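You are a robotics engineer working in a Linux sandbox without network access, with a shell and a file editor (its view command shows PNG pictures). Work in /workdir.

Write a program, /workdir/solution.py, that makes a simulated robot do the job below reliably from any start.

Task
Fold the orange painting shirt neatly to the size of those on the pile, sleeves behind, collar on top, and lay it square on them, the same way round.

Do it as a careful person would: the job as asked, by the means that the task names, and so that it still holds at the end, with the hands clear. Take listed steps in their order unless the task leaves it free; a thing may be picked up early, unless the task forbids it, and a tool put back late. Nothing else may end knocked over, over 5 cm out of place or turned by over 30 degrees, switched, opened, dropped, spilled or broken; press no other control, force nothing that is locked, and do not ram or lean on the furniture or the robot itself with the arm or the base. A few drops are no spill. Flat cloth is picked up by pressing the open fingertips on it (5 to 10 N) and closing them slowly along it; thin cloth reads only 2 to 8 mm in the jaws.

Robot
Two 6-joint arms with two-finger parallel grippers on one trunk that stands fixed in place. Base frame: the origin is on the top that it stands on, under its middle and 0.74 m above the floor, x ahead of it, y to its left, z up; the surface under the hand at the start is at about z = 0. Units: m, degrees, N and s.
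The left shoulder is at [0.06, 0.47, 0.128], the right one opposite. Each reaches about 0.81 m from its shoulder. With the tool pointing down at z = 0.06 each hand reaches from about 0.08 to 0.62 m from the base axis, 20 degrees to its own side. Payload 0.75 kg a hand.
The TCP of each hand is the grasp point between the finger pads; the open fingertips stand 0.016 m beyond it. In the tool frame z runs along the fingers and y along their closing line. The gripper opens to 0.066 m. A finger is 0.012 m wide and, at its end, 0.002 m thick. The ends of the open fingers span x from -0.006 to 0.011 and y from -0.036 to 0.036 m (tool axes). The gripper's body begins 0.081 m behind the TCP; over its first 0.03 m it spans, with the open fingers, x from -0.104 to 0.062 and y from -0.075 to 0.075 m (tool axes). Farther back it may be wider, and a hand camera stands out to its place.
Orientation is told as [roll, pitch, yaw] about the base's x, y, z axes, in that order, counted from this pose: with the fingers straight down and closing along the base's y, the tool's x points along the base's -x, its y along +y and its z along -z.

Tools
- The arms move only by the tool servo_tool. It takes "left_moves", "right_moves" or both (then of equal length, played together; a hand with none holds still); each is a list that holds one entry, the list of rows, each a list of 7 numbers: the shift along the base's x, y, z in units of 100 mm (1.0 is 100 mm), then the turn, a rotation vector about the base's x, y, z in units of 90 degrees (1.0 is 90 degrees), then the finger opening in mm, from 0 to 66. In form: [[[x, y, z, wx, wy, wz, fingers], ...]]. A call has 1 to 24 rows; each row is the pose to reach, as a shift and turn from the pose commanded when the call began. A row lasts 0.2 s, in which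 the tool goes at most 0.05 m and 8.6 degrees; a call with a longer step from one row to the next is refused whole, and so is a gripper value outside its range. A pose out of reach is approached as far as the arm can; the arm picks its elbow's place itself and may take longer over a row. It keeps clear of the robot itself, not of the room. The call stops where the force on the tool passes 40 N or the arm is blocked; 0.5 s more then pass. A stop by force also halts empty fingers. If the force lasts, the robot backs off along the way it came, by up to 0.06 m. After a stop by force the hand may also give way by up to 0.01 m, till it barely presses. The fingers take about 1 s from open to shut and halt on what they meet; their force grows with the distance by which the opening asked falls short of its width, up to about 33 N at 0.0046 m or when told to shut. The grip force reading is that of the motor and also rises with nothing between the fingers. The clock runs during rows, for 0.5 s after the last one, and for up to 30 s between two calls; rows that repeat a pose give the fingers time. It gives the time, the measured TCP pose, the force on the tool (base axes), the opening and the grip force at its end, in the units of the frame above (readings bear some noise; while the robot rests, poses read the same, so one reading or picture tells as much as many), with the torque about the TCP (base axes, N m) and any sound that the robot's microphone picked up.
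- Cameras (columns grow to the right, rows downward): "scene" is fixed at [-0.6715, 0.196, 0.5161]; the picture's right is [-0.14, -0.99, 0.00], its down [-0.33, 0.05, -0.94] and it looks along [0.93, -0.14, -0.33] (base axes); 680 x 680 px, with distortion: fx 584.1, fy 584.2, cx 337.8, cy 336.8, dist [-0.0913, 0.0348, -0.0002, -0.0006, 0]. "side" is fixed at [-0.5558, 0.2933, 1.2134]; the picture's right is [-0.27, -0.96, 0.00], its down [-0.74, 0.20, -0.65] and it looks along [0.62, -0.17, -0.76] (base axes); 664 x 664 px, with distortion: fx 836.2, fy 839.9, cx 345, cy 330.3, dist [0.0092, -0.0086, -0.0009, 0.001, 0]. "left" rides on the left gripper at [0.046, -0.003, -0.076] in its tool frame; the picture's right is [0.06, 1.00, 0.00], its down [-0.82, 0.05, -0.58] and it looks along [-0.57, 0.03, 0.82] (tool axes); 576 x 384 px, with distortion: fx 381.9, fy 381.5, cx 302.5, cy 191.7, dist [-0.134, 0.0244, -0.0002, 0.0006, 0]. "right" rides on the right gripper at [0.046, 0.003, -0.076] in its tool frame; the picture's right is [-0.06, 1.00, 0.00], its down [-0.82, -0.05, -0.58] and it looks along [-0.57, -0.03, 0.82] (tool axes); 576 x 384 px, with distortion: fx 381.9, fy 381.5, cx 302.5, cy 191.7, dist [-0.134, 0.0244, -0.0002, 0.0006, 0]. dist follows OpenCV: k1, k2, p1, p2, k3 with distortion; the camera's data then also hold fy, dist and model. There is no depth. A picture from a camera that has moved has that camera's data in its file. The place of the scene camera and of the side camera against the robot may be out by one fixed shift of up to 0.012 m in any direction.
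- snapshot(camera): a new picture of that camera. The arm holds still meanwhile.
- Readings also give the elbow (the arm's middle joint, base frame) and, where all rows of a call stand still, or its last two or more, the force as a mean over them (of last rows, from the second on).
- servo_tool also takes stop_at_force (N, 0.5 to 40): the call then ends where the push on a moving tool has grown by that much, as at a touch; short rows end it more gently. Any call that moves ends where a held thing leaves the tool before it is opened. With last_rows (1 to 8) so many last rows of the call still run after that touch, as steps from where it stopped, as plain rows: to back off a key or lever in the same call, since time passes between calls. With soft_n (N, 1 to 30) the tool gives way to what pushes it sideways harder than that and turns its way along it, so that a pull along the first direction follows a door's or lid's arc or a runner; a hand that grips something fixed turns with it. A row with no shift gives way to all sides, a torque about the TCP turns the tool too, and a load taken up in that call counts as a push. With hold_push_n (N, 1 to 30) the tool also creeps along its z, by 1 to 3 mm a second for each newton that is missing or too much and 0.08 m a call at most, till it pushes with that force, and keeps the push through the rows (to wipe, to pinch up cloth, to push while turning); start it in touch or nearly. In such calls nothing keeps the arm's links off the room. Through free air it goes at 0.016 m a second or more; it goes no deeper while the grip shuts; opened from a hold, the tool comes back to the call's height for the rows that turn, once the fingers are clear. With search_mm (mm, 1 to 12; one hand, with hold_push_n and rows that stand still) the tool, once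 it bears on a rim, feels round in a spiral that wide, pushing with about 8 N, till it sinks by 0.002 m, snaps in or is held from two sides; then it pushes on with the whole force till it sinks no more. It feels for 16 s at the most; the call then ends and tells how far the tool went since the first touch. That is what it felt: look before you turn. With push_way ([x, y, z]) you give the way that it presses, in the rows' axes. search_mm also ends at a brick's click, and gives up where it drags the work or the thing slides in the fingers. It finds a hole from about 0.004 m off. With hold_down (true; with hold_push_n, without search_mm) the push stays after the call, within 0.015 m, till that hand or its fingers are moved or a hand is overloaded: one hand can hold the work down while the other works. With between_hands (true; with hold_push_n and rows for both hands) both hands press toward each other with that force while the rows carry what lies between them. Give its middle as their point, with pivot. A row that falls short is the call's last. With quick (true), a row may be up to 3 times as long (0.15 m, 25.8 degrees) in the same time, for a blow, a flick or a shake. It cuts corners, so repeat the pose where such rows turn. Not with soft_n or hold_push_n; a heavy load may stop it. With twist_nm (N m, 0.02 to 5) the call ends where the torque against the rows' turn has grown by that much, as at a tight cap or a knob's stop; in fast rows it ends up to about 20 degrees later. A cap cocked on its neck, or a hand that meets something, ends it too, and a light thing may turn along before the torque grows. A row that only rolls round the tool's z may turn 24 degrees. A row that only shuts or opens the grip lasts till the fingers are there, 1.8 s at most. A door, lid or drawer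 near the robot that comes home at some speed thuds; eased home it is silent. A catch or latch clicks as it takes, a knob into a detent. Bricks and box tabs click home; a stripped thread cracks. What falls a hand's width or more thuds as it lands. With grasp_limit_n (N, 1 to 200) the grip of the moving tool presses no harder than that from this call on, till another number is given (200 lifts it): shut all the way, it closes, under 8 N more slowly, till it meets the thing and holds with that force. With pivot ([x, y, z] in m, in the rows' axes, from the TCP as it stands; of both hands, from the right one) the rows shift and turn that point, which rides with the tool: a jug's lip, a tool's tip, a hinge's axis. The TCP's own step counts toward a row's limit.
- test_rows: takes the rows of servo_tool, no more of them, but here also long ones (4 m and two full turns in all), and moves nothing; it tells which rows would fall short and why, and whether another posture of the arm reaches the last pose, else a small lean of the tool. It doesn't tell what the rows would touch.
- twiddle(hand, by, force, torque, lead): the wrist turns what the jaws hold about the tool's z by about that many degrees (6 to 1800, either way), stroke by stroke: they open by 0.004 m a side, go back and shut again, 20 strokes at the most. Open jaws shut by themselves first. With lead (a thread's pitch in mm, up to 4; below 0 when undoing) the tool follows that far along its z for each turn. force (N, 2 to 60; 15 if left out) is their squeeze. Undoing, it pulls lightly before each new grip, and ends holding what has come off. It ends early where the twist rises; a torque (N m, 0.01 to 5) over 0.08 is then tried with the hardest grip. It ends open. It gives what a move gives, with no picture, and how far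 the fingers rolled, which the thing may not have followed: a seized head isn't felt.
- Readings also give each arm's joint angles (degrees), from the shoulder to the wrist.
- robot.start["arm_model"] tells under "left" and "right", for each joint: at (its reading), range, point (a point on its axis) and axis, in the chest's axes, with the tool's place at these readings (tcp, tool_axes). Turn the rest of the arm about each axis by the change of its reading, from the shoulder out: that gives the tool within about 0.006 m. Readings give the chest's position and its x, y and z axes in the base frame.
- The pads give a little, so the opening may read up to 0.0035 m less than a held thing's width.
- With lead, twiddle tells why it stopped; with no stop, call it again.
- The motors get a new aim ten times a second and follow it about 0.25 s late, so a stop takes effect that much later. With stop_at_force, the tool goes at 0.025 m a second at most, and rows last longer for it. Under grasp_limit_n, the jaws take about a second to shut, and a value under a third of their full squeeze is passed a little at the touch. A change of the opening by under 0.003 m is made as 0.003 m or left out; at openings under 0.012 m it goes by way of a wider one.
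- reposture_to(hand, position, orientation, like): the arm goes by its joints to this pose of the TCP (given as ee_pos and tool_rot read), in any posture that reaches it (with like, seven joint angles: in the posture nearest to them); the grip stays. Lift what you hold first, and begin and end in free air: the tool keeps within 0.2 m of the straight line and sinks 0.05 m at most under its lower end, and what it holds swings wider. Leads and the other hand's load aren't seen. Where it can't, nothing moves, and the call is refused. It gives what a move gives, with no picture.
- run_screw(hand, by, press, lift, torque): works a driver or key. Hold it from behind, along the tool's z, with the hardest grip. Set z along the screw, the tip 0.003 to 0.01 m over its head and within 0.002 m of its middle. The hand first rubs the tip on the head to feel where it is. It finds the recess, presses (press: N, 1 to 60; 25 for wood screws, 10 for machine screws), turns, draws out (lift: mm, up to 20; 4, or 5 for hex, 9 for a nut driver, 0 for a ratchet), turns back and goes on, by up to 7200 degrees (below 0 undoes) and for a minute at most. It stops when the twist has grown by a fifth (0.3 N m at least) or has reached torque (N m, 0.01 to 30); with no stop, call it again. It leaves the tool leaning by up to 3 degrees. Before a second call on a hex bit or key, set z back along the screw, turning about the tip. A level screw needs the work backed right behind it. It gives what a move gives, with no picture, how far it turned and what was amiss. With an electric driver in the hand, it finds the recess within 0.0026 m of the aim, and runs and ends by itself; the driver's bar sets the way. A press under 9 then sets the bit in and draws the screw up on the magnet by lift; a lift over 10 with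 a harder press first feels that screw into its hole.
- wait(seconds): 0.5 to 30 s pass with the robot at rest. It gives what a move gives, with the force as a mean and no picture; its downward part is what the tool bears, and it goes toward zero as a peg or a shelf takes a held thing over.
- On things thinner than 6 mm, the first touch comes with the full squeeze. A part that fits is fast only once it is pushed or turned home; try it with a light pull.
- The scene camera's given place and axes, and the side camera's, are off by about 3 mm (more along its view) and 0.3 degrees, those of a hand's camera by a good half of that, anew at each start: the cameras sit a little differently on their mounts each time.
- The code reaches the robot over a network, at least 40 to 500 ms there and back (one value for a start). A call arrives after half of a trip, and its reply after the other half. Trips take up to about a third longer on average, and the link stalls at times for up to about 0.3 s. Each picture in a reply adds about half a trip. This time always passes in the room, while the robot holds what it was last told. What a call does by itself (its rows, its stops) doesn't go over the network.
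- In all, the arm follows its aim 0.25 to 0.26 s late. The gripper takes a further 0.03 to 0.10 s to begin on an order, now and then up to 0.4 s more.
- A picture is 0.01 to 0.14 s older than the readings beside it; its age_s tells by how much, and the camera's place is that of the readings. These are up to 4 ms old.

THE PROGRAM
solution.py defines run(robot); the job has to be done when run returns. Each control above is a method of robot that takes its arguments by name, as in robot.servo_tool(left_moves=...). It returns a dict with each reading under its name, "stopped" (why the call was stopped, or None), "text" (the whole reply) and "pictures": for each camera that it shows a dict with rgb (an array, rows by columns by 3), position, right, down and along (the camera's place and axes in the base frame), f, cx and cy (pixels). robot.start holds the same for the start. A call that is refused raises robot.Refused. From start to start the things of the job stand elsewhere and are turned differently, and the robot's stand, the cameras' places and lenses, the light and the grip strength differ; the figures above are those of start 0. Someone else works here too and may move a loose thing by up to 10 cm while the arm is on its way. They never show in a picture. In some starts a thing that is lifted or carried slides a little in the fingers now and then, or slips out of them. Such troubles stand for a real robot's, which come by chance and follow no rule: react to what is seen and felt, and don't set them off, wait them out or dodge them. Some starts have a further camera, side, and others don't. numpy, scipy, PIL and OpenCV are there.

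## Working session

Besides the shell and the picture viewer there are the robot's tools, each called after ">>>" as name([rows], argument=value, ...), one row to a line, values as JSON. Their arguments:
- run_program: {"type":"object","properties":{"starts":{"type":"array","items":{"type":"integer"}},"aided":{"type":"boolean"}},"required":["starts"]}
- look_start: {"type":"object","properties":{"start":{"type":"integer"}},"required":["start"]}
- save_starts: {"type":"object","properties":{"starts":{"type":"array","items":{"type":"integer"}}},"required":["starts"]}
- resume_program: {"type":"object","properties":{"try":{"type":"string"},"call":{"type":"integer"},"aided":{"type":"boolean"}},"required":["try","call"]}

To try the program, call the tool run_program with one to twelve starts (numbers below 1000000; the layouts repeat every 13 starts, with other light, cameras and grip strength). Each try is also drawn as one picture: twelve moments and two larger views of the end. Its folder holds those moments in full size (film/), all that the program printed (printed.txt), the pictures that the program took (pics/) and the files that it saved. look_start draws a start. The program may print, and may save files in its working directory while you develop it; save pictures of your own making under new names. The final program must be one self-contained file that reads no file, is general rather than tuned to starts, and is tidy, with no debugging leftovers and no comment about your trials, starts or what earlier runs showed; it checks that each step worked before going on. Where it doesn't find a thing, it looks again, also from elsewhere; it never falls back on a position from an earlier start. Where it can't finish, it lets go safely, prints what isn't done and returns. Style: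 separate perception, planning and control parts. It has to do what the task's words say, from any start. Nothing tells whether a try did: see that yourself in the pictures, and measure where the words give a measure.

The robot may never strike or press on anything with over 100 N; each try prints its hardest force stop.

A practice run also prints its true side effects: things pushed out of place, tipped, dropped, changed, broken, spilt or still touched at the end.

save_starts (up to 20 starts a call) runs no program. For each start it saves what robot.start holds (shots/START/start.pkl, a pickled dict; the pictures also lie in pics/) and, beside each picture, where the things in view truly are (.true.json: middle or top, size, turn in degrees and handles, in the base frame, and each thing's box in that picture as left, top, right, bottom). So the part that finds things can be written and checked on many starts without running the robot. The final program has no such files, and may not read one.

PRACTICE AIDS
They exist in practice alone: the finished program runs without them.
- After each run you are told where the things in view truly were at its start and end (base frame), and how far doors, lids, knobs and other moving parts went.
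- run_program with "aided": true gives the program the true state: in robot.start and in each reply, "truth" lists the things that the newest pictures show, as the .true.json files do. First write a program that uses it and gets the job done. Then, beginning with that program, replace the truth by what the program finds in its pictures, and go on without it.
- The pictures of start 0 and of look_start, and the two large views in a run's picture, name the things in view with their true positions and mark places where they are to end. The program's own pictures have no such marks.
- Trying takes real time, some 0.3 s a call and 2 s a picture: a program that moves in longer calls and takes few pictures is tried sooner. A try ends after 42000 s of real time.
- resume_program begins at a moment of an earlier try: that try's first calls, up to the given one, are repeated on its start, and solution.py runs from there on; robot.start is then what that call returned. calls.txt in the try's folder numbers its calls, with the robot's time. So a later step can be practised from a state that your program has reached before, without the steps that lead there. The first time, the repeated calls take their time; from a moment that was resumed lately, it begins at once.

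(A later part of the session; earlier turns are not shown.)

```bash
cd /workdir; cat src/20_reach.py
```

```text
# ======================================================================================
# Planning: postures and paths of the arms
# ======================================================================================

PARKED = np.radians([25, -42, 100, 0, 105, 0])
YAWS = np.radians(np.arange(-180, 180, 10))
LEANS = np.radians(np.arange(-110, 111, 5))
TIP = np.array([0.002, 0.0, FINGERTIP])
NEAREST_REACH, EASY_SPAN = 0.168, 0.58


class Room:
    """What the arms must keep clear of: the mast, their own bases, the table and the walls.

    The caution widens the berth round the robot's own parts after a move has fallen short.
    """

    def __init__(self, wall_behind=-0.2, wall_ahead=0.56):
        self.wall_ahead, self.wall_behind, self.caution = wall_ahead, wall_behind, 0.0

    def gap(self, hand, q):
        balls = arm_balls(hand, q)
        x, y, z = np.moveaxis(balls, -1, 0)
        mast = np.hypot(x + 0.3 * np.clip(z - 0.08, 0, 0.5) - 0.07 * (z > 0.58), y)
        mast = mast - np.interp(z - BALL_RADII, [0.04, 0.1, 0.52, 0.6], [MAST_FOOT, 0.048, 0.04, 0.07])
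        base = np.hypot(x - SHOULDER[hand][0], y - SHOULDER[hand][1])
        fingers = np.arange(len(BALL_RADII)) < 2
        base = np.where(fingers, np.hypot(base, np.maximum(z - 0.043, 0)) - NEAREST_REACH + BALL_RADII[0],
                        np.where(z < 0.2, base - ARM_FOOT - 0.009, 1))
        table = np.where(fingers, 1, z - 0.015)
        walls = np.minimum(self.wall_ahead - x, x - self.wall_behind) - 0.01
        robot = np.minimum(mast - 0.01 * fingers, base) - self.caution
        return (np.minimum(robot, np.minimum(table, walls)) - BALL_RADII).min(-1)


def camera_postures(view, places, along, room):
    """Postures that put the hand's camera at such places, looking along such ways; with its places and axes."""
    right = unit(np.cross(along, [1.0, 0, 0]))
    spins = turn(2, np.radians(np.arange(0, 360, 20)))
    cameras = (np.stack([right, np.cross(along, right), along], -1)[:, None] @ spins).reshape(-1, 3, 3)
    places = np.repeat(places, len(spins), 0)
    axes = cameras @ view.mount[1].T
    q, possible = joints_for(view.hand, places - axes @ view.mount[0], axes)
    possible &= (np.abs(q[:, 3]) < np.radians(60)) & (q[:, 4] > np.radians(25))
    possible[possible] = room.gap(view.hand, q[possible]) > 0.025
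    return q[possible], places[possible], cameras[possible]


def calibration_postures(view, flower, room, seed):
    """Postures on the hand's own side that look at the print from all round, in the order of the wrist's roll."""
    side = SIDE[view.hand]
    places = lattice([0.1, -0.1, 0.22], [0.45, 0.45, 0.57], 0.05).reshape(-1, 3) * [1, side, 1]
    q, places, _ = camera_postures(view, places, unit(flower - places), room)
    own_side = (side * arm_balls(view.hand, q)[..., 1] - BALL_RADII).min(-1) > 0.03
    easy = (q[:, 0] > np.radians(-40)) & (q[:, 0] < np.radians(100)) & (q[:, 2] < np.radians(145))
    steepness = np.where(own_side & easy, unit(places - flower)[:, 2], 0)
    q = q[steepness > min(0.55, 0.8 * steepness.max())]
    scaled = q * [2, 2, 1.5, 1.5, 1.5, 0.7]
    chosen = [np.random.default_rng(seed).integers(len(q))]
    while len(chosen) < 8:
        chosen.append(np.argmax(norm(scaled[:, None] - scaled[chosen]).min(1)))
    return sorted(q[chosen], key=lambda posture: posture[5])


class Lookouts:
    """The postures from which a hand's camera looks down on the table while the other arm is parked."""

    def __init__(self, view, room):
        self.view, self.clear = copy.copy(view), clear_of_fingers(view)
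        spots = lattice([0.04, -0.07], [0.46, 0.42], 0.07).reshape(-1, 2) * [1, SIDE[view.hand]]
        places = np.vstack([at_height(spots, height) for height in (0.44, 0.56)])
        ways = unit(at_height(np.vstack([[0, 0], 0.35 * heading(np.arange(6) * np.pi / 3)]), -1))
        q, places, axes = camera_postures(
            view, np.repeat(places, len(ways), 0), np.tile(ways, (len(places), 1)), room)
        pair = {view.hand: q, OTHER[view.hand]: PARKED}
        free = gap_between_arms(pair["left"], pair["right"]) > 0.08
        self.q, self.view.position, self.view.axes = q[free], places[free, None], axes[free]

    def best(self, points, now, used):
        """The posture that sees most of the points most steeply and is unlike those used, with its worth."""
        columns, rows = np.moveaxis(self.view.project(points).astype(int), -1, 0)
        seen = self.clear[rows.clip(0, self.clear.shape[0] - 1), columns.clip(0, self.clear.shape[1] - 1)] > 0
        steepness = unit(self.view.position - points)[..., 2]
        worth = (seen * np.where(steepness > 0.81, steepness, 0.3 * steepness)).mean(1)
        worth -= 0.01 * np.abs(self.q - now).max(1)
        for posture in used:
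            worth -= np.abs(self.q - posture).max(1) < 0.3
        return worth.max(), self.q[np.argmax(worth)]


def joint_ramp(start, end):
    """Rows, by hand, that go straight in the joints at the pace of free moves."""
    count = 1
    for hand in HANDS:
        tcp, axes = tool_pose(hand, np.linspace(start[hand], end[hand], 13))
        count = max(count, 12 * norm(np.diff(tcp, axis=0)).max() / 0.085,
                    12 * norm(turn_between(axes[:-1], axes[1:])).max() / np.radians(21))
    return {hand: np.linspace(start[hand], end[hand], int(np.ceil(count)) + 1)[1:] for hand in HANDS}


def free_route(start, goal, room, fixed=()):
    """Rows from one pair of postures to another that keep clear of everything; fixed hands stay put."""
    def margins(postures):
        gaps = [gap_between_arms(postures["left"], postures["right"]) - 0.04]
        for hand, q in postures.items():
            gaps += [room.gap(hand, q) - 0.015, arm_balls(hand, q)[..., 2] - BALL_RADII - 0.09]
        return np.array([np.min(gap) for gap in gaps])

    def drawn_back(hand, share, amount, swinging):
        q = start[hand] + share * (goal[hand] - start[hand])
        swing = swinging * (np.minimum(q[0], PARKED[0]) - q[0])
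        return q if hand in fixed else q + amount * np.r_[swing, (PARKED - q)[1:5], 0]

    def detours():
        yield []
        for shares in ([(0.5, 0.5)], [(1, 0)], [(0, 1)], [(0.15, 0.15), (0.85, 0.85)], [(0, 0), (1, 1)]):
            for amounts in sorted(itertools.product((0, 0.3, 0.6, 1), repeat=2), key=sum):
                for swinging in (0.5, 0):
                    yield [{hand: drawn_back(hand, share[i], amounts[i], swinging) for i, hand in enumerate(HANDS)}
                           for share in shares]

    start, goal = ({hand: postures[hand] for hand in HANDS} for postures in (start, goal))
    allowed = np.minimum(np.minimum(margins(start), margins(goal)) - 0.004, 0)
    best, least = None, 0.012
    for detour in detours():
        legs = list(zip([start] + detour, detour + [goal]))
        way = {hand: np.concatenate([np.linspace(a[hand], b[hand], 40) for a, b in legs]) for hand in HANDS}
        lack = (allowed - margins(way)).max()
        if lack < least:
            best, least = legs, lack
        if lack <= 0:
            break
    if best is None:
        raise Trouble("no free way for the arms")
    ramps = [joint_ramp(*leg) for leg in best]
    return {hand: np.concatenate([ramp[hand] for ramp in ramps]) for hand in HANDS}


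class Stroke:
    """A path of one hand's fingertips, from rows of x, y, z, the tool's yaw and how firmly that is to be kept.

    The slants (plane vectors, radians) tell which way the tool tilts from straight down. Up to the row of a pinch
    the hand stands off the path along its closing line; after it, the tool swings outward as far as the reach asks.
    """

    def __init__(self, hand, rows, pinch=-np.inf, slants=(0, 0), standoff=(0, 0)):
        self.points, self.yaw, self.firmness = rows[:, :3], rows[:, 3], rows[:, 4]
        self.standoffs = (np.arange(len(rows)) <= pinch)[:, None] * at_height(standoff, 0)
        reach, tool = self.points - SHOULDER[hand], TOOL_LENGTH + FINGERTIP
        outward = unit(reach[:, :2])
        kink = np.arccos(np.clip((norm(reach) ** 2 + tool ** 2 - EASY_SPAN ** 2) / (2 * tool * norm(reach)), -1, 0.9))
        swing = np.clip(np.arccos(-unit(reach)[:, 2]) - kink - (outward * slants).sum(-1), 0, 1.3)
        swing *= np.clip((np.arange(len(rows)) - pinch) / 4, 0, 1)
        self.tilts = Rotation.from_rotvec(at_height(-across(slants + swing[:, None] * outward), 0)).as_matrix()

    def pose(self, index, twist, lean):
        axes = self.tilts[index] @ tool_axes(self.yaw[index] + twist, lean)
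        closing = unit(axes[..., 1] * [1, 1, 0])
        tips = self.points[index] + closing * (closing * self.standoffs[index]).sum(-1, keepdims=True)
        return tcp_at(tips, axes), axes


def tcp_at(tips, axes):
    """Where the TCP is when the lower edge of the fingertips is at these points."""
    return tips - axes @ TIP + 0.007 * np.abs(axes[..., 2:, 0]) * UP


def posture_costs(hand, stroke, room, other):
    """For each point of a stroke and each way to hold the tool: how awkward that is (inf if impossible).

    other is the other arm's track of joint angles, or its stroke if that is yet to be planned, or None.
    """
    q, possible = joints_for(hand, *stroke.pose(np.arange(len(stroke.points))[:, None, None], YAWS[:, None], LEANS))
    cost = (8 * stroke.firmness[:, None] * wrap(YAWS, np.pi) ** 2)[..., None] + 0.5 * LEANS ** 2
    possible &= cost < 12
    gap = room.gap(hand, q[possible])
    index = np.nonzero(possible)[0]
    crowding = 0
    if isinstance(other, Stroke):
        way = (other.points - stroke.points)[index, None]
        beyond = ((arm_balls(hand, q[possible]) - stroke.points[index, None] - way / 2) * unit(way)).sum(-1)
        crowding = 40 * np.clip((beyond + BALL_RADII).max(-1) + 0.01, 0, 1)
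    elif other is not None:
        pair = {hand: q[possible], OTHER[hand]: other[index]}
        gap = np.minimum(gap, gap_between_arms(pair["left"], pair["right"]) - 0.015 - room.caution)
    slack = np.minimum(q[possible] - JOINT_MIN, JOINT_MAX - q[possible]).min(-1)
    extra = np.full(cost.shape, np.inf)
    tight = crowding + 60 * np.clip(0.02 - gap, 0, 1) + 6 * np.clip(0.12 - slack, 0, 1) + 0.02 * q[possible, 5] ** 2
    extra[possible] = np.where(gap > 0, tight, np.inf)
    return cost + extra, q


def plan_stroke(hand, stroke, room, other=None, start_q=None):
    """Joint angles along a stroke, with the tool turned and leaned as little as the reach allows, and the cost."""
    costs, q = posture_costs(hand, stroke, room, other)
    total = costs[0]
    if start_q is not None:
        apart = np.where(np.isfinite(total), np.abs(q[0] - start_q).max(-1), np.inf)
        total = np.where(apart <= apart.min(), total, np.inf)
    moves = list(itertools.product(range(-1, 2), range(-3, 4)))
    origins = []
    for cost, before, after in zip(costs[1:], q[..., 3::2], q[1:, ..., 3::2]):
        padded = np.pad(np.dstack([total, before]), ((0, 0), (3, 3), (0, 0)), constant_values=np.inf)
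        options = np.array([np.roll(padded, move, (0, 1))[:, 3:-3] for move in moves])
        rolls = np.abs(options[..., 1:] - after).max(-1)
        options = np.where(rolls < 0.8, options[..., 0] + (np.square(moves) @ [0.12, 0.08])[:, None, None], np.inf)
        origins.append(options.argmin(0))
        total = options.min(0) + cost
    if not np.isfinite(total.min()):
        raise Trouble(f"the {hand} hand cannot follow the path")
    states = [np.array(np.unravel_index(total.argmin(), total.shape))]
    for origin in origins[::-1]:
        states.append(states[-1] - moves[origin[states[-1][0] % len(YAWS), states[-1][1]]])
    states = np.array(states[::-1])
    coarse = q[np.arange(len(states)), states[:, 0] % len(YAWS), states[:, 1]]
    eased = ndimage.gaussian_filter1d(states.astype(float), 1.0, axis=0, mode="nearest")
    offsets = [YAWS[0], LEANS[0]] + eased * [YAWS[1] - YAWS[0], LEANS[1] - LEANS[0]]
    fine, possible = joints_for(hand, *stroke.pose(np.arange(len(states)), *offsets.T))
    possible &= np.abs(fine - coarse).max(-1) < 0.5
    return np.where(possible[:, None], fine, coarse), total.min() / len(states)


def plan_strokes(strokes, room, now=None):
    """Joint angles for strokes of equal length that are played together, and the cost.

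    now holds the postures of hands that go on from where they are, or that stay there.
    """
    now = now or {}
    count = len(next(iter(strokes.values())).points)
    tracks = {hand: np.tile(q, (count, 1)) for hand, q in now.items() if hand not in strokes}
    farthest_first = sorted(strokes, key=lambda hand: -norm(strokes[hand].points - SHOULDER[hand]).max())
    total = 0
    for hand in farthest_first:
        other = tracks.get(OTHER[hand], strokes.get(OTHER[hand]))
        tracks[hand], cost = plan_stroke(hand, strokes[hand], room, other, now.get(hand))
        total += cost
    return {hand: tracks[hand] for hand in strokes}, total


def waypoint(points, yaw, firmness):
    """The rows of all hands' strokes at one moment."""
    return np.column_stack([points, *np.broadcast_arrays(yaw, firmness, points[:, 0])[:2]])


def trace(waypoints):
    """Rows (moment by hand by column) that lead through the waypoints, all hands in step."""
    rows = [np.array(waypoints[:1])]
    for a, b in zip(waypoints, waypoints[1:]):
        count = max(norm((b - a)[:, :3]).max() / 0.041, np.abs(b - a)[:, 3].max() / np.radians(14), 1)
        rows.append(np.linspace(a, b, int(np.ceil(count)) + 1)[1:])
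    return np.concatenate(rows)
```

```bash
cd /workdir; cat src/25_moves.py
```

```text
# ======================================================================================
# Planning: spreading the shirt out
# ======================================================================================

HOVER, LOW = 0.075, 0.012
LONGEST_HANG, LAY_SWEEP = 0.51, 0.07
# At an edge, the fingers meet so far inside the cloth. The hand moves in by this share of its opening as they shut,
# so that the inner finger hardly drags the cloth and the outer one sweeps all its layers up.
BITE, SCOOP = 0.02, 1 / 3
SIDE_GRIPS = np.array([CUFF_TOP - [0.002, BITE], HEM_CORNER + [0.018, -BITE]])


class Move:
    """Joint tracks that come down on the first waypoint, pinch there, let go at the last and draw back.

    Outward points from the pinch over the cloth's edge. The fingers begin at the opening and let go by the parting;
    the wipe then brushes the pinched bit flat. Two hands that work close together toe in (radians), which keeps their
    wrists apart. The outcome outlines where the cloth is to lie afterwards. A move that aims at a hem (a frame)
    pauses where the hands see it.
    """

    def __init__(self, room, hands, waypoints, outcome, outward=(0, 0), opening=0.039, parting=0.022, wipe=(0, 0),
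                 toe_in=0.0, hem=None):
        def displaced(rows, shift, rise):
            return np.hstack([rows[:, :3] + at_height(shift, rise), rows[:, 3:]])

        first, last = waypoints[0], waypoints[-1]
        approach = trace([displaced(first, (0, 0), HOVER), displaced(first, (0, 0), 0.004)])
        carry = trace([first, displaced(first, (0, 0), LOW), *waypoints[1:]])[1:]
        wiping = [displaced(last, wipe, 0.003)] if np.any(wipe) else []
        self.rows = np.concatenate([approach, carry, trace([last, *wiping, displaced(last, wipe, HOVER)])[1:]])
        self.pinch = self.pause = len(approach) - 1
        self.release = self.pinch + len(carry)
        if hem:
            self.pause = np.nonzero(hem.beyond(self.rows[..., :2]).mean(1) > HEM_VIEW - 0.002)[0][-1]
        self.room, self.hands, self.outcome, self.toe_in, self.hem = room, hands, outcome, toe_in, hem
        self.opening, self.parting, self.starts, self.ends = 1000 * opening, 1000 * parting, first[:, :2], last[:, :2]
        self.standoffs = SCOOP * opening * np.broadcast_to(outward, self.starts.shape)
        self.tracks, self.cost = self.plan(0, {hand: PARKED for hand in HANDS if hand not in hands})
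        self.cost += sum(16 * (1 + tool_pose(hand, track[self.pinch])[1][2, 2]) for hand, track in self.tracks.items())

    def plan(self, first, now):
        rows = self.rows[first:]
        slants = self.toe_in * unit((rows[:, ::-1] - rows)[..., :2])
        return plan_strokes({hand: Stroke(hand, rows[:, i], self.pinch - first, slants[:, i], self.standoffs[i])
                             for i, hand in enumerate(self.hands)}, self.room, now)

    def aim_at(self, hem):
        """Bend the path after the pause toward where the hem really lies."""
        rows = self.rows[self.pause:]
        shares = np.clip(np.arange(len(rows)) / 3, 0, 1)[:, None]
        rows[..., :2] += shares[..., None] * (hem.to_table(self.hem.to_local(rows[..., :2])) - rows[..., :2])
        rows[..., 3] += shares * (hem.angle - self.hem.angle)
        rest, _ = self.plan(self.pause, {hand: track[self.pause] for hand, track in self.tracks.items()})
        for hand, track in self.tracks.items():
            track[self.pause:] = rest[hand]
        self.outcome = hem.to_table(self.hem.to_local(self.outcome))


def first_possible(plan, options, most):
    """The plan for the first of the options that the arms can follow, or None."""
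    for option in itertools.islice(options, most):
        try:
            return plan(*option)
        except Trouble:
            continue
    return None


def cheapest(plan, options):
    """The plan for that one of the options which suits the arms best."""
    moves = [move for move in (first_possible(plan, [option], 1) for option in options) if move]
    if not moves:
        raise Trouble("the arms cannot follow the path")
    return min(moves, key=lambda move: move.cost)


def awkwardness(hand, tips):
    """Roughly how far (m) places of the fingertips lie outside the hand's easy reach."""
    offset, height = tips[..., :2] - SHOULDER[hand][:2], tips[..., 2]
    radius = norm(offset)
    past_middle = np.clip(0.1 - SIDE[hand] * tips[..., 1], 0, 0.1) / 0.1
    return (np.maximum(np.hypot(radius, height - 0.08) - 0.66, 0) + np.maximum(0.21 + 0.2 * height - radius, 0)
            + past_middle * np.maximum(0.1 - 0.1 * height - 0.1 * SIDE[hand] * tips[..., 1] - tips[..., 0], 0))


def best_spots(bench, angles, body, marks, visits):
    """Frames on the table, the best first, in which a body of cloth lies free, its marks can be pinched and the
    hands reach the places that they visit; all these are given in the frame."""
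    origins = lattice([0.0, -0.14], [0.54, 0.5], 0.02).reshape(-1, 2) * [1, bench.side]
    origins, angles = np.repeat(origins, len(angles), 0), np.tile(angles, len(origins))
    frames = Frame(origins[:, None], angles[:, None])
    inside = [point for point in lattice(body.min(0) + 0.03, body.max(0), 0.06).reshape(-1, 2)
              if cv2.pointPolygonTest(np.float32(body), point, False) > 0]
    body, marks = frames.to_table(np.vstack([around(body, 0.05), inside])), frames.to_table(marks)
    intrusion = np.maximum(0.012 - bench.clearance(body), 0)
    cost = 4 * np.maximum(0.01 - bench.on_table(body), 0).mean(1) + 0.3 * np.maximum(0.1 - norm(body).min(1), 0)
    cost[(bench.on_table(body) < 0).mean(1) > 0.15] = np.inf
    cost += 4 * np.maximum(0.045 - bench.pile.distance(body).min(1), 0)
    cost += 3 * intrusion.max(1) + 20 * intrusion[:, -len(inside):].max(1)
    cost += (2 * np.maximum(0.025 - bench.on_table(marks), 0) + np.maximum(0.045 - bench.clearance(marks), 0)).sum(1)
    for hand, places in visits.items():
        tips = at_height(frames.to_table(places[:, :2]), places[:, 2])
        cost += awkwardness(hand, tips).sum(1) + 0.1 * ((norm(tips - SHOULDER[hand]) - 0.45) ** 2).mean(1)
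        cost += 8 * np.maximum(tips[..., 0].max(1) + 0.045 - bench.walls[1], 0)
        cost += 20 * np.maximum(NEAREST_REACH + 0.012 - norm(tips[..., :2] - SHOULDER[hand][:2]).min(1), 0)
    while np.isfinite(cost.min()):
        best = np.argmin(cost)
        yield Frame(origins[best], angles[best])
        cost[norm(origins - origins[best]) + 0.2 * np.abs(angles - angles[best]) < 0.05] = np.inf


def laying_path(ends, depths, way, sweep, floor=0.0):
    """Places (moment by hand) that lay hanging cloth down along a way, so that the hands end at these points.

    depths tells how much cloth hangs under each hand; its lower end is first swept along so that it trails.
    """
    depths = np.asarray(depths, float)
    stages = [(-0.03, sweep), (0.02, 0.8 * sweep), (0.4 * depths.min(), 0), (depths.min() - LOW, 0),
              (depths.max() - LOW, 0)]
    places = [at_height(ends - way * (np.maximum(depths - laid, 0) + lag + 0.008)[:, None],
                        floor + np.maximum(depths - laid, LOW)) for laid, lag in dict.fromkeys(stages)]
    places[0][:, :2] = places[1][:, :2] - 0.02 * way
    return np.array(places + [at_height(ends, floor + LOW)])


def lift_and_lay(starts, yaw, twist, laying, firmness, stages=((0.05, 0.3), (0.35, 0.7), (0.7, 0.95))):
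    """Waypoints that lift cloth from the starts, turn it by the twist on the way and follow the laying path.

    The stages tell which shares of the way and of the rise are done together.
    """
    tops = laying[0]
    middle, arms = starts.mean(0), (starts - starts.mean(0))[:, :2]
    waypoints = [waypoint(starts, yaw, 3)]
    for travel, rise in stages:
        tilt = rise * (tops[:, 2] - tops[:, 2].mean())
        spread = np.sqrt(np.maximum(norm(arms) ** 2 - tilt ** 2, 0))[:, None] * heading(bearing(arms) + travel * twist)
        centre = middle + np.array([travel, travel, rise]) * (tops.mean(0) - middle)
        waypoints.append(waypoint(centre + at_height(spread, tilt), yaw + travel * twist, firmness))
    return waypoints + [waypoint(places, yaw + twist, firmness) for places in laying]


def plan_one_handed_lay(bench, room, hand, grip, inward, floor=0.0):
    """One hand lifts the shirt at a grip and lays it down at full length, with that end toward the pile (inward) or
    away from it. The stacker cannot reach so far, and only brings it over."""
    length = LONGEST_HANG if hand == bench.folder else LONGEST_HANG / 2
    body = box([0.02 - length, -0.08], [0, 0.08])
    laying = laying_path(np.zeros((1, 2)), [length], np.array([1.0, 0]), 0.05, floor=0.008)
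    visits = {OTHER[hand]: np.array([[0 if inward else 0.08 - length, 0, 0]]), hand: laying[[0, 2, -1], 0]}
    angles = bench.side * np.radians(np.arange(70, 111, 10) - 180 * inward)
    spot = next(best_spots(bench, angles, body, np.array([[0, 0], [0.03 - length, 0]]), visits), None)
    if spot is None:
        raise Trouble("there is no room for the shirt")
    waypoints = lift_and_lay(at_height(grip.origin[None], floor + 0.004), grip.angle, 0,
                             at_height(spot.to_table(laying[..., :2]), laying[..., 2]), 0)
    waypoints[0][:, 4] = 0.5
    return Move(room, [hand], waypoints, spot.to_table(body), opening=0.036, parting=0.04)


def plan_drawing_out(bench, room, sight, corners, inward):
    """Lay the shirt out by the first of these corners that a hand reaches."""
    return first_possible(lambda hand, corner: plan_one_handed_lay(bench, room, hand, sight.grip_at(corner), inward),
                          itertools.product((bench.folder, bench.stacker), corners[:4]), 8)


def plan_clearing(bench, room):
    """Take the shirt off the pile."""
    grip = Frame(bench.pile.frame.to_table([0.02, 0]), bench.pile.frame.angle)
    return plan_one_handed_lay(bench, room, bench.stacker, grip, False, bench.pile.height + 0.01)


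def plan_two_handed_lay(bench, room, starts, ends, body, way, angles, marks, gather=0.0, outward=(0, 0)):
    """Folder and stacker lift the cloth at the starts and lay it down where there is room.

    Their ends, the body of the cloth, the way of laying it and the marks that are to be pinched next are given in the
    cloth's frame. As it sinks, the folder draws nearer to the stacker by the gather.
    """
    hands = [bench.folder, bench.stacker]
    laying = laying_path(ends, ends @ way - (body @ way).min(), way, LAY_SWEEP)
    laying[:, 0, 0] += gather * np.clip((laying[:, 0, 2] - LOW) / 0.2, 0, 1)
    visits = {hand: np.vstack([laying[[0, 2, -1], i], at_height(marks[i], 0)]) for i, hand in enumerate(hands)}
    yaw = bearing(starts[0] - starts[1])

    def plan(spot):
        places = at_height(spot.to_table(laying[..., :2]), laying[..., 2])
        before, after = wrap(np.array([yaw, bearing(places[-1, 0] - places[-1, 1])]) - bench.side * np.pi / 2)
        waypoints = lift_and_lay(at_height(starts, 0), yaw, after - before, places, 0.12)
        return Move(room, hands, waypoints, spot.to_table(body), outward, parting=0.026, wipe=0.02 * spot.turned(way))

    return first_possible(plan, zip(best_spots(bench, angles, body, np.vstack(marks), visits)), 6)


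def within_reach(bench, grips):
    """Whether the folder can take the first of two points while the stacker takes the second."""
    strain = max(awkwardness(hand, at_height(grip, 0)) for hand, grip in zip((bench.folder, bench.stacker), grips))
    return strain < 0.1 and bench.side * unit(grips[0] - grips[1])[1] > -0.35 and bench.on_table(grips).min() > 0.012


def plan_stretching(bench, room, sight, head):
    """Both hands lift a drawn-out shirt by its head and its tail, so that it falls open, and lay it down: away
    from the robot where the table is deep enough for that, else toward it."""
    tails = sight.ranked_corners(lambda corners: norm(corners - head))
    heads = sight.ranked_corners(lambda corners: norm(corners - tails[0]) - 0.5 * norm(corners - head))
    options = [np.array([sight.grip_at(end).origin for end in (heads[0], tail)]) for tail in tails[:2]]
    options = [grips[np.argsort(-bench.side * grips[:, 1])] for grips in options if norm(grips[0] - grips[1]) > 0.33]
    sense, gather = (-1, 0.0) if bench.front > 0.52 else (1, 0.52 - bench.front)
    way = np.array([0, sense * bench.side])

    def plan(grips):
        span = min(norm(grips[0] - grips[1]) + 0.02, 0.48)
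        ends = np.array([[min(span, 0.48 - gather), 0], [0, 0]])
        body = np.vstack([ends + [[0.02, 0], [-0.02, 0]], [0.14, 0] - 0.32 * way, [span - 0.14, 0] - 0.24 * way])
        return plan_two_handed_lay(bench, room, grips, ends, body, way,
                                   bench.side * np.radians(90 + sense * np.arange(-7.5, 31, 7.5)),
                                   [body[[2]], ends[[1]] - 0.02 * way], span - ends[0, 0])

    return next(filter(None, (plan(grips) for grips in options if within_reach(bench, grips))), None)


def side_grips(sight, lie, sign):
    """About where to pinch the sleeve and the hem corner of one side of a spread shirt."""
    def place(pattern_point):
        return lie.place(np.asarray(pattern_point) * [1, sign])

    grips = place(SIDE_GRIPS)
    for i, (corner, outward) in enumerate(((CUFF_TOP, [0, 1]), (HEM_CORNER, [-1, 1]))):
        expected = place(corner)
        if min(sight.bench.on_table(expected), sight.bench.clearance(expected)) > 0.006:
            found = sight.corner_near(expected, unit(place(corner + outward) - expected))
            grip = grips[i] + found - expected
            grips[i] = grip if read_map(sight.depth, grip) > 0.005 else sight.grip_at(found).origin
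    return grips


def plan_spreading(bench, room, sight, grips, sign, tuck=0.0):
    """Both hands lift the shirt by the sleeve and the hem corner of one side and lay it flat toward the robot,
    with its collar away from the pile. The tuck tells how far short of its end the sleeve is taken."""
    outward = sign * across(unit(grips[0] - grips[1]))
    bites = np.array([sight.bite(grip, outward, BITE) for grip in grips])
    if not within_reach(bench, bites):
        return None
    held = SIDE_GRIPS - np.outer(np.maximum((grips - bites) @ outward + [tuck, 0], 0), [0, 1])
    slack = max(norm(held[0] - held[1]) - norm(bites[0] - bites[1]) - 0.04, 0)
    ends = (held + [[0.018, -0.006], [0.018 + slack, -0.006]]) * [1, bench.side]
    marks = [CUFF_TOP * [[1, 0.95], [1, -0.95]], HEM_CORNER * [[1, 0.95], [1, 0.4], [1, -0.4], [1, -0.9]]]
    return plan_two_handed_lay(bench, room, bites, ends, PATTERN, np.array([0, bench.side]),
                               bench.side * np.radians(np.arange(70, 131, 5)), marks, outward=outward)


class Unfolding:
    """Chooses the moves that work a crumpled shirt open.

    Whatever the shirt hangs by, a corner of it comes lowest. Hung by that corner in turn and then stretched between
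    both ends, it falls open so far that a sleeve and the hem corner of the same side show. By these it is laid flat.
    If laying it again and again does not help, its body is twisted and is hung out by a sleeve.
    """

    def __init__(self, bench, room, seed):
        self.bench, self.room = bench, room
        self.chance = np.random.default_rng(seed)
        self.stage, self.released, self.spreads = "opened", np.zeros((0, 2)), 0

    def spreading_offers(self, sight, lie, flanks):
        bench, room = self.bench, self.room
        if lie.misfit(sight) < 0.022 and sight.share() > 0.8:
            near = np.sign(lie.frame.ahead[1])
            for sign in (-near, near) if sight.shows_print() else (near, -near):
                grips = side_grips(sight, lie, sign)
                tuck = SIDE_GRIPS[0, 1] - sign * lie.in_pattern(grips[0])[1]
                yield plan_spreading(bench, room, sight, grips, sign, tuck * (tuck > 0.025))
        for flank in flanks:
            if flank.doubt < flanks[0].doubt + 0.006:
                grips = np.array([sight.grip_at(corner).origin for corner in (flank.cuff, flank.hem)])
                yield plan_spreading(bench, room, sight, grips, flank.sign)

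    def offers(self, sight, lie):
        """Moves (or None where one is out of reach) with the stages that they lead to, the most promising first."""
        bench, room, hung = self.bench, self.room, self.stage.startswith("hung")
        flanks = [flank for flank in find_flanks(sight)[:3] if flank.doubt < (0.028 if hung else 0.04)]
        if self.spreads < 4 - sight.shows_print() or (is_flat(sight, lie) and self.spreads < 6):
            yield from (("spread", move) for move in self.spreading_offers(sight, lie, flanks))
        else:
            yield "hung by a corner", plan_drawing_out(bench, room, sight, [flank.cuff for flank in flanks], False)
        if flanks:
            yield "hung by a corner", plan_drawing_out(bench, room, sight, [flanks[0].hem], True)
        if self.stage == "hung by a corner":
            yield "opened", plan_stretching(bench, room, sight, self.released[0])
        if hung:
            tails = sight.ranked_corners(lambda corners: norm(corners - self.released[0]))
            inward = bench.side * (self.released[0] - tails[0])[1] > 0
            yield "hung by a corner", plan_drawing_out(bench, room, sight, tails, inward)
        ajar = sight.share() > 0.45
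        yield ("hung by a corner" if ajar else "hung",
               plan_drawing_out(bench, room, sight, sight.ranked_corners(self.freshness), ajar))

    def freshness(self, corners):
        """How far corners stick out; those just let go of count less, lest the same pleats be pinched again."""
        stale = (norm(corners[:, None] - self.released) < 0.07).any(1)
        return norm(corners - corners.mean(0)) - stale + self.chance.uniform(0, 0.05 * len(self.released), len(corners))

    def choose(self, sight, lie, skip):
        """The best offer after skipping so many, as far as there are any."""
        possible = ((stage, move) for stage, move in self.offers(sight, lie) if move)
        return [(self.stage, None), *itertools.islice(possible, skip + 1)][-1]

    def note(self, stage, move):
        self.stage, self.released, self.spreads = stage, move.ends, (self.spreads + 1) * (stage == "spread")
```

```bash
cd /workdir; cat src/27_folds.py src/30_control.py
```

```text
# ======================================================================================
# Planning: folding the shirt and stacking it
# ======================================================================================

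WIPE = 0.03
TOE_IN = 0.2
CORNER_INSET, SIDE_BITE = 0.024, 0.028
# How far from its shoulder a hand can pinch with its fingers upright, lay cloth down and carry it.
PINCH_REACH, LAY_REACH, CARRY_REACH = 0.62, 0.77, 0.775
# A folded shirt's upper and lower halves are together this long; the rest goes into its round crease.
BOTH_HALVES = 0.403
# The shoulders are pinched this far beside the middle of the collar.
SHOULDER_LANE = 0.066


def side_fold(lie, sign, width):
    """The line about which one side is folded in. The strip tapers, so that its hem end hides under the chest."""
    ends = lie.place((np.array([[0, -0.01], [0.42, -0.004]]) + [0, width / 2 + FOLD_LOSS]) * [1, sign])
    return Frame(ends.mean(0), bearing(ends[1] - ends[0]) + sign * np.pi / 2)


def plan_side_fold(bench, room, sight, lie, sign, fold):
    """Both hands carry a sleeve and a hem corner over a fold line, low enough to leave the rest of the cloth lying."""
    grips = np.array([sight.bite(grip, fold.ahead, BITE) for grip in side_grips(sight, lie, sign)])
    reach, landing = fold.beyond(grips) - [0.004, 0.001], np.array([0.018, 0.014])
    arc = ((0, 0, 0, 3), (0.5, 0.5, 0.014, 1), (1, 0.8, 0.012, 1), (1.5, 0.5, landing + 0.004, 1), (2, 0, landing, 3))
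    waypoints = [waypoint(at_height(grips - (travel * reach)[:, None] * fold.ahead, rise * reach + lift),
                          fold.angle + np.pi / 2, firmness) for travel, rise, lift, firmness in arc]
    outcome = np.where(fold.beyond(lie.place(PATTERN))[:, None] > 0, fold.origin, lie.place(PATTERN))
    return Move(room, [bench.folder, bench.stacker], waypoints, outcome, fold.ahead, wipe=-WIPE * fold.ahead)


def plan_lengthwise(room, frame, stages, outward, wipe, outcome, hem=None):
    """Both hands pinch an end of the cloth side by side and go through stages: their two places in the frame, a shift
    along it and a height."""
    firmness = np.r_[3, np.ones(len(stages) - 2), 3]
    waypoints = [waypoint(at_height(frame.to_table(places + [shift, 0]), height), frame.angle + np.pi / 2, firm)
                 for (places, shift, height), firm in zip(stages, firmness)]
    toe_in = TOE_IN + 3 * max(0.13 - np.ptp(stages[0][0][:, 1]), 0)
    return cheapest(lambda *hands: Move(room, hands, waypoints, frame.to_table(outcome), outward * frame.ahead,
                                        wipe=wipe * frame.ahead, toe_in=toe_in, hem=hem), itertools.permutations(HANDS))


def stations_within(hand, strip, lanes, reach):
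    """The stations of the strip at which a hand has one of the lanes within this reach."""
    stations = np.arange(-0.4, 0.7, 0.002)
    spans = norm(strip.places(stations[:, None], lanes) - SHOULDER[hand][:2]).min(1)
    return stations[spans <= max(reach, spans.min())]


def shoulder_grips(oblong):
    """Where to pinch the shoulders beside the collar, and how far the collar's tips reach beyond that."""
    lanes = oblong.collar_lane + SHOULDER_LANE * np.array([1, -1])
    grips = np.column_stack([np.maximum(oblong.limits(lanes)[1], oblong.tips[:, 0] - 0.016) - BITE, lanes])
    return grips, oblong.length - grips[:, 0].mean()


def closing_stages(pile, places, lead, hem):
    """The stages that bring the collar, which leads the hands so far, over a hem at that station and lay it down."""
    end = hem - (2 * pile.length - BOTH_HALVES - lead)
    return [(places, hem + HEM_VIEW, 0.128), (places, end + 0.085, 0.118), (places, end, 0.02)]


def plan_towing(bench, room, strip):
    """Draw the strip by its hem, over the pile if need be, until both hands can reach its collar."""
    lanes = strip.lanes(0.02, CORNER_INSET)
    grips = np.column_stack([strip.limits(lanes)[0] + BITE, lanes])
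    tow = np.clip(strip.length - 0.008 - stations_within(bench.stacker, strip, lanes, PINCH_REACH).max(),
                  0.05, -stations_within(bench.folder, strip, lanes, LAY_REACH).min())
    landing = bench.pile.height + 0.026 if bench.pile.distance(strip.places(-tow, lanes)).min() < 0.06 else LOW
    stages = [(grips, 0, 0), (grips, 0.01, 0.08), (grips, 0.03 - tow, 0.09), (grips, -tow, landing)]
    return plan_lengthwise(room, strip.frame, stages, -1, -0.02, strip.corners() - [tow, 0])


def plan_half_fold(bench, room, strip):
    """Draw the strip off the pile by its shoulders, then fold them over its hem, which brings the chest on top."""
    grips, lead = shoulder_grips(strip)
    abreast, lanes = grips - [grips[:, 0].mean(), 0], grips[:, 1]
    stations = np.arange(-0.1, strip.length, 0.002)
    crowded = bench.pile.distance(strip.places(stations[:, None], np.linspace(-0.07, 0.07, 5))).min(1) < 0.03
    clear, trail = stations[crowded].max(initial=stations[0]) + 0.05, BOTH_HALVES - 0.007 - lead

    def plan(reach):
        farthest = stations_within(bench.stacker, strip, lanes, reach).max()
        # Lifting the shoulders higher draws the strip on as well, where the reach runs out.
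        gain = np.clip(clear + trail - farthest, 0, 0.045)
        turn_back, height = min(clear + trail - gain, farthest), 0.12 + 1.4 * gain
        hem = turn_back + gain - trail
        stages = [(grips, 0, 0), (grips, 0.044, 0.06), *[(abreast, turn_back, height)] * 2,
                  *closing_stages(bench.pile, abreast * [-1, 1], lead, hem)]
        outcome = box([hem - 0.055, -strip.width / 2], [hem + 0.18, strip.width / 2])
        return plan_lengthwise(room, strip.frame, stages, 1, -WIPE, outcome,
                               Frame(strip.places(hem, 0), strip.frame.angle))

    return first_possible(plan, zip(CARRY_REACH - np.arange(0, 0.08, 0.02)), 4)


def plan_refolding(bench, room, packet):
    """Peel the upper half of the folded shirt back by its shoulders and lay it down again, true and to length."""
    hem = Frame(packet.places(BOTH_HALVES - packet.length, -packet.skew / 2), packet.frame.angle + np.pi)
    grips, lead = shoulder_grips(packet)
    grips = hem.to_local(packet.frame.to_table(grips))
    abreast = np.outer(packet.strip_lane + SHOULDER_LANE * np.array([-1, 1]), [0, 1])
    stages = [(grips, 0, 0), (grips, 0.085, 0.118), *closing_stages(bench.pile, abreast, lead, 0)]
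    outcome = hem.to_local(packet.frame.to_table(packet.corners()))
    return plan_lengthwise(room, hem, stages, -1, -WIPE, outcome, hem)


def place_on_pile(pile, packet):
    """The frame in which the folded shirt lies square on the pile."""
    return Frame(pile.frame.to_table([(pile.length - packet.length) / 2 - pile.tail, 0]), pile.frame.angle)


def plan_carrying(bench, room, packet):
    """Both hands take the folded shirt by its sides, where they hold its hem too, and lay it on the pile."""
    source, target = packet.frame, place_on_pile(bench.pile, packet)
    signs = np.sign(bench.side * target.ahead[0]) * np.array([1, -1])
    station = min(BOTH_HALVES - packet.length - 0.03, packet.length - 0.075)
    held = np.column_stack([[station] * 2, packet.lanes(station, SIDE_BITE)[(signs > 0).astype(int)]])
    grips, ends = source.to_table(held), target.to_table(held)
    laying = laying_path(ends, held[:, 0], target.ahead, 0.015, bench.pile.height + 0.016)
    before, after = wrap(bearing(np.array([grips[0] - grips[1], ends[0] - ends[1]])) - bench.side * np.pi / 2)
    waypoints = lift_and_lay(at_height(grips, 0.004), source.angle, after - before, laying, 0.5,
                             ((0.05, 0.4), (0.15, 0.9), (0.45, 1), (0.75, 1)))
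    return Move(room, [bench.folder, bench.stacker], waypoints, target.to_table(packet.corners()),
                np.outer(signs, across(source.ahead)), opening=0.054, parting=0.026,
                wipe=0.025 * np.outer(signs, across(target.ahead)), toe_in=TOE_IN)


# ======================================================================================
# Control: moving the arms, pinching and letting go
# ======================================================================================

OPEN = 66.0
JOINT_FRICTION = np.radians([0.1, 0.42, 0.42, 0.15, 0.15, 0.1])
# Sag of each joint by the lever of the elbow, of the wrist and of the tool (radians per metre).
JOINT_SAG = np.radians([[0, 0, 0], [1.22, 1.63, 1.5], [0, 1.55, 0.6], [0, 0, 2.4], [0, 0, 1.5], [0, 0, 0]])


def sag(hand, q):
    """How far the soft joints give under the arm's weight."""
    def heights(q):
        elbow, tcp, axes = arm_chain(hand, q)
        tool = TOOL_LENGTH * axes[..., 2, 2]
        return np.stack([elbow[..., 2], tcp[..., 2] - tool, tool], -1)

    levers = (heights(q[..., None, :] + 1e-4 * np.eye(6)) - heights(q)[..., None, :]) / 1e-4
    return -(JOINT_SAG * levers).sum(-1)


class Arms:
    """Both arms, driven by true joint angles: reading errors, sag and friction are made up for here."""

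    def __init__(self, robot):
        self.robot = robot
        self.reply = robot.start
        self.room = Room()
        self.errors = {hand: np.zeros(9) for hand in HANDS}
        self.opening = {hand: OPEN for hand in HANDS}
        self.balance = {hand: WhiteBalance() for hand in HANDS}
        self.posture, self.order, self.drift = {}, {}, {}
        for hand in HANDS:
            self.catch_up(hand)

    def read_joints(self, hand):
        axes = Rotation.from_euler("xyz", self.reply[f"{hand}_tool_rot"], degrees=True).as_matrix() @ TOOL_DOWN
        return joints_for(hand, np.array(self.reply[f"{hand}_ee_pos"]), axes)[0]

    def catch_up(self, hand):
        """Take the arm's aim from its readings, as at the start or after a call that was cut short."""
        q = self.read_joints(hand)
        self.posture[hand] = q + self.errors[hand][:6]
        self.order[hand] = tool_pose(hand, q - sag(hand, q))
        self.drift[hand] = np.zeros(6)

    def set_errors(self, errors):
        for hand in HANDS:
            self.posture[hand] = self.posture[hand] + (errors[hand] - self.errors[hand])[:6]
        self.errors = errors

    def tip(self, hand, measured=False):
        """The lower edge of the fingertips, as aimed at or as measured."""
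        q = self.read_joints(hand) + self.errors[hand][:6] if measured else self.posture[hand]
        tcp, axes = tool_pose(hand, q)
        return tcp - tcp_at(np.zeros(3), axes)

    def holds(self, hand):
        return self.opening[hand] == 0 and self.reply[f"{hand}_grip_width"] > 0.0007

    def view(self, hand):
        view = View(self.robot.snapshot(camera=hand)["pictures"][hand], hand, self.read_joints(hand))
        view.correct(self.errors[hand])
        self.balance[hand].apply(view)
        return view

    def orders_for(self, hand, track):
        """The poses to ask for so that the arm truly follows the track."""
        aims, before = [], self.posture[hand]
        for q in track:
            self.drift[hand] = np.clip(self.drift[hand] + (q - before) / np.radians(0.6), -1, 1)
            aims.append(q + JOINT_FRICTION * self.drift[hand])
            before = q
        return tool_pose(hand, np.array(aims) - sag(hand, track) - self.errors[hand][:6])

    def play(self, tracks, openings=None, quick=False):
        """Follow tracks of joint angles, a row each; rows that are too long for one step are split."""
        count = len(next(iter(tracks.values())))
        tracks = {hand: np.vstack([self.posture[hand], track]) for hand, track in tracks.items()}
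        longest, widest = (0.135, np.radians(23.5)) if quick else (0.0425, np.radians(7.2))
        parts = np.ones(count)
        for hand, track in tracks.items():
            tcp, axes = tool_pose(hand, track)
            parts = np.max([parts, norm(np.diff(tcp, axis=0)) / longest,
                            norm(turn_between(axes[:-1], axes[1:])) / widest], 0)
        times = np.concatenate([i + np.arange(1, n + 1) / n for i, n in enumerate(np.ceil(parts).astype(int))])
        grips = {hand: np.broadcast_to((openings or {}).get(hand, self.opening[hand]), count) for hand in tracks}
        for chunk in np.array_split(times, np.ceil(len(times) / 24)):
            self.send({hand: np.stack([np.interp(chunk, np.arange(count + 1), joint) for joint in track.T], -1)
                       for hand, track in tracks.items()},
                      {hand: grips[hand][np.ceil(chunk - 1e-9).astype(int) - 1] for hand in tracks}, quick)

    def send(self, tracks, openings, quick):
        moves = {}
        for hand, track in tracks.items():
            tcp, axes = self.orders_for(hand, track)
            origin, origin_axes = self.order[hand]
            steps = norm(np.diff(np.vstack([origin, tcp]), axis=0))
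            turns = norm(turn_between(np.concatenate([[origin_axes], axes[:-1]]), axes))
            quick = bool(quick or steps.max() > 0.0498 or turns.max() > np.radians(8.5))
            moves[f"{hand}_moves"] = [np.column_stack(
                [10 * (tcp - origin), turn_between(origin_axes, axes) / (np.pi / 2), openings[hand]]).tolist()]
            self.posture[hand], self.order[hand] = track[-1], (tcp[-1], axes[-1])
            self.opening[hand] = float(openings[hand][-1])
        self.servo(list(tracks), **moves, **({"quick": True} if quick else {}))
        if any(self.opening[hand] == 0 and not self.holds(hand) for hand in tracks):
            raise Trouble("the cloth slipped out of the fingers")

    def servo(self, hands, **arguments):
        try:
            self.reply = self.robot.servo_tool(**arguments)
            astray = any(norm(self.tip(hand, True) - self.tip(hand)) > 0.035 for hand in hands)
            fault = self.reply["stopped"] or ((astray or "out of reach" in self.reply["text"]) and "it fell short")
        except self.robot.Refused as refusal:
            fault = str(refusal)
        if fault:
            self.room.caution = min(self.room.caution + 0.005, 0.015) * (fault == "it fell short")
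            for hand in hands:
                self.catch_up(hand)
            raise Trouble(f"a move was cut short ({fault})")

    def go(self, postures, openings=None):
        """Move through free air."""
        fixed = [hand for hand in HANDS if self.opening[hand] == 0 and hand not in postures]
        rows = free_route(self.posture, {**self.posture, **postures}, self.room, fixed)
        moving = [hand for hand in HANDS if hand in postures or np.abs(rows[hand] - self.posture[hand]).max() > 1e-6]
        self.play({hand: np.vstack([rows[hand], rows[hand][-1]]) for hand in moving}, openings, quick=True)

    def take_up(self, postures, opening=OPEN):
        """Go to these postures with empty hands; an arm that has none is parked."""
        goal = {hand: np.r_[PARKED[:5], self.posture[hand][5]] for hand in HANDS}
        goal = {hand: q for hand, q in goal.items()
                if np.abs(q - self.posture[hand]).max() > 1e-3 or self.opening[hand] != OPEN}
        if goal or postures:
            self.go({**goal, **postures}, {hand: opening if hand in postures else OPEN for hand in HANDS})

    def anchor(self, hand):
        """Tell the robot the hand's order outright, since presses and stops shift it by amounts known only roughly."""
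        tcp, axes = self.order[hand]
        try:
            self.reply = self.robot.reposture_to(
                hand=hand, position=tcp.tolist(), like=self.reply[f"{hand}_joint angles"],
                orientation=Rotation.from_matrix(axes @ TOOL_DOWN).as_euler("xyz", degrees=True).tolist())
        except self.robot.Refused:
            self.catch_up(hand)

    def approach(self, move):
        """Set the open fingers down where a move begins."""
        self.take_up({hand: track[0] for hand, track in move.tracks.items()}, move.opening)
        for hand in move.hands:
            self.anchor(hand)
        self.follow(move, np.r_[1:move.pinch + 1], move.opening)

    def pinch(self, move, push):
        """Press the fingertips on the cloth with this force (N) and shut them slowly; False if a hand stays empty."""
        shares = np.r_[np.zeros(7), 0.16, 0.32, 0.48, 0.64, 1]
        starts = {hand: self.tip(hand, True) for hand in move.hands}
        sweeps = {hand: at_height(spot - self.tip(hand)[:2], 0) for hand, spot in zip(move.hands, move.starts)}
        moves = {f"{hand}_moves": [[[*(10 * share * sweep).tolist(), 0, 0, 0, (1 - share) * move.opening]
                                    for share in shares.tolist()]] for hand, sweep in sweeps.items()}
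        self.opening.update(dict.fromkeys(move.hands, 0.0))
        self.servo(move.hands, **moves, hold_push_n=push, push_way=[0, 0, -1])
        for hand, sweep in sweeps.items():
            tcp, axes = self.order[hand]
            self.order[hand] = tcp + sweep + ((self.tip(hand, True) - starts[hand])[2] - 0.001) * UP, axes
            tcp, axes = tool_pose(hand, self.posture[hand])
            self.posture[hand] = joints_for(hand, tcp + sweep, axes)[0]
        return all(self.holds(hand) for hand in move.hands)

    def follow(self, move, rows, openings):
        self.play({hand: track[rows] for hand, track in move.tracks.items()}, dict.fromkeys(move.hands, openings))

    def back_out(self, move):
        """Undo a pinch and draw back."""
        self.follow(move, np.r_[move.pinch, move.pinch, move.pinch:-1:-1], move.opening)

    def finish(self, move):
        """Carry the cloth on from the move's pause, let go and draw back."""
        rows = np.r_[move.pause + 1:move.release + 1, move.release, move.release:len(move.rows)]
        self.follow(move, rows, np.where(np.arange(len(rows)) <= move.release - move.pause, 0, move.parting))

    def lead(self, hand, places):
        """Move one hand's fingertips on from where they are, through these places."""
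        stroke = Stroke(hand, trace([waypoint(np.array([place]), 0, 0) for place in [self.tip(hand), *places]])[:, 0])
        tracks, _ = plan_strokes({hand: stroke}, self.room, self.posture)
        self.play({hand: tracks[hand][1:]})

    def open(self, hands, opening):
        self.play({hand: self.posture[hand][None] for hand in hands}, dict.fromkeys(hands, opening))

    def drop(self, hand):
        """Open a hand where it stands, whatever else has failed."""
        self.opening[hand] = OPEN
        with contextlib.suppress(Trouble):
            self.servo([hand], **{f"{hand}_moves": [[[0, 0, 0, 0, 0, 0, OPEN]]]})
```

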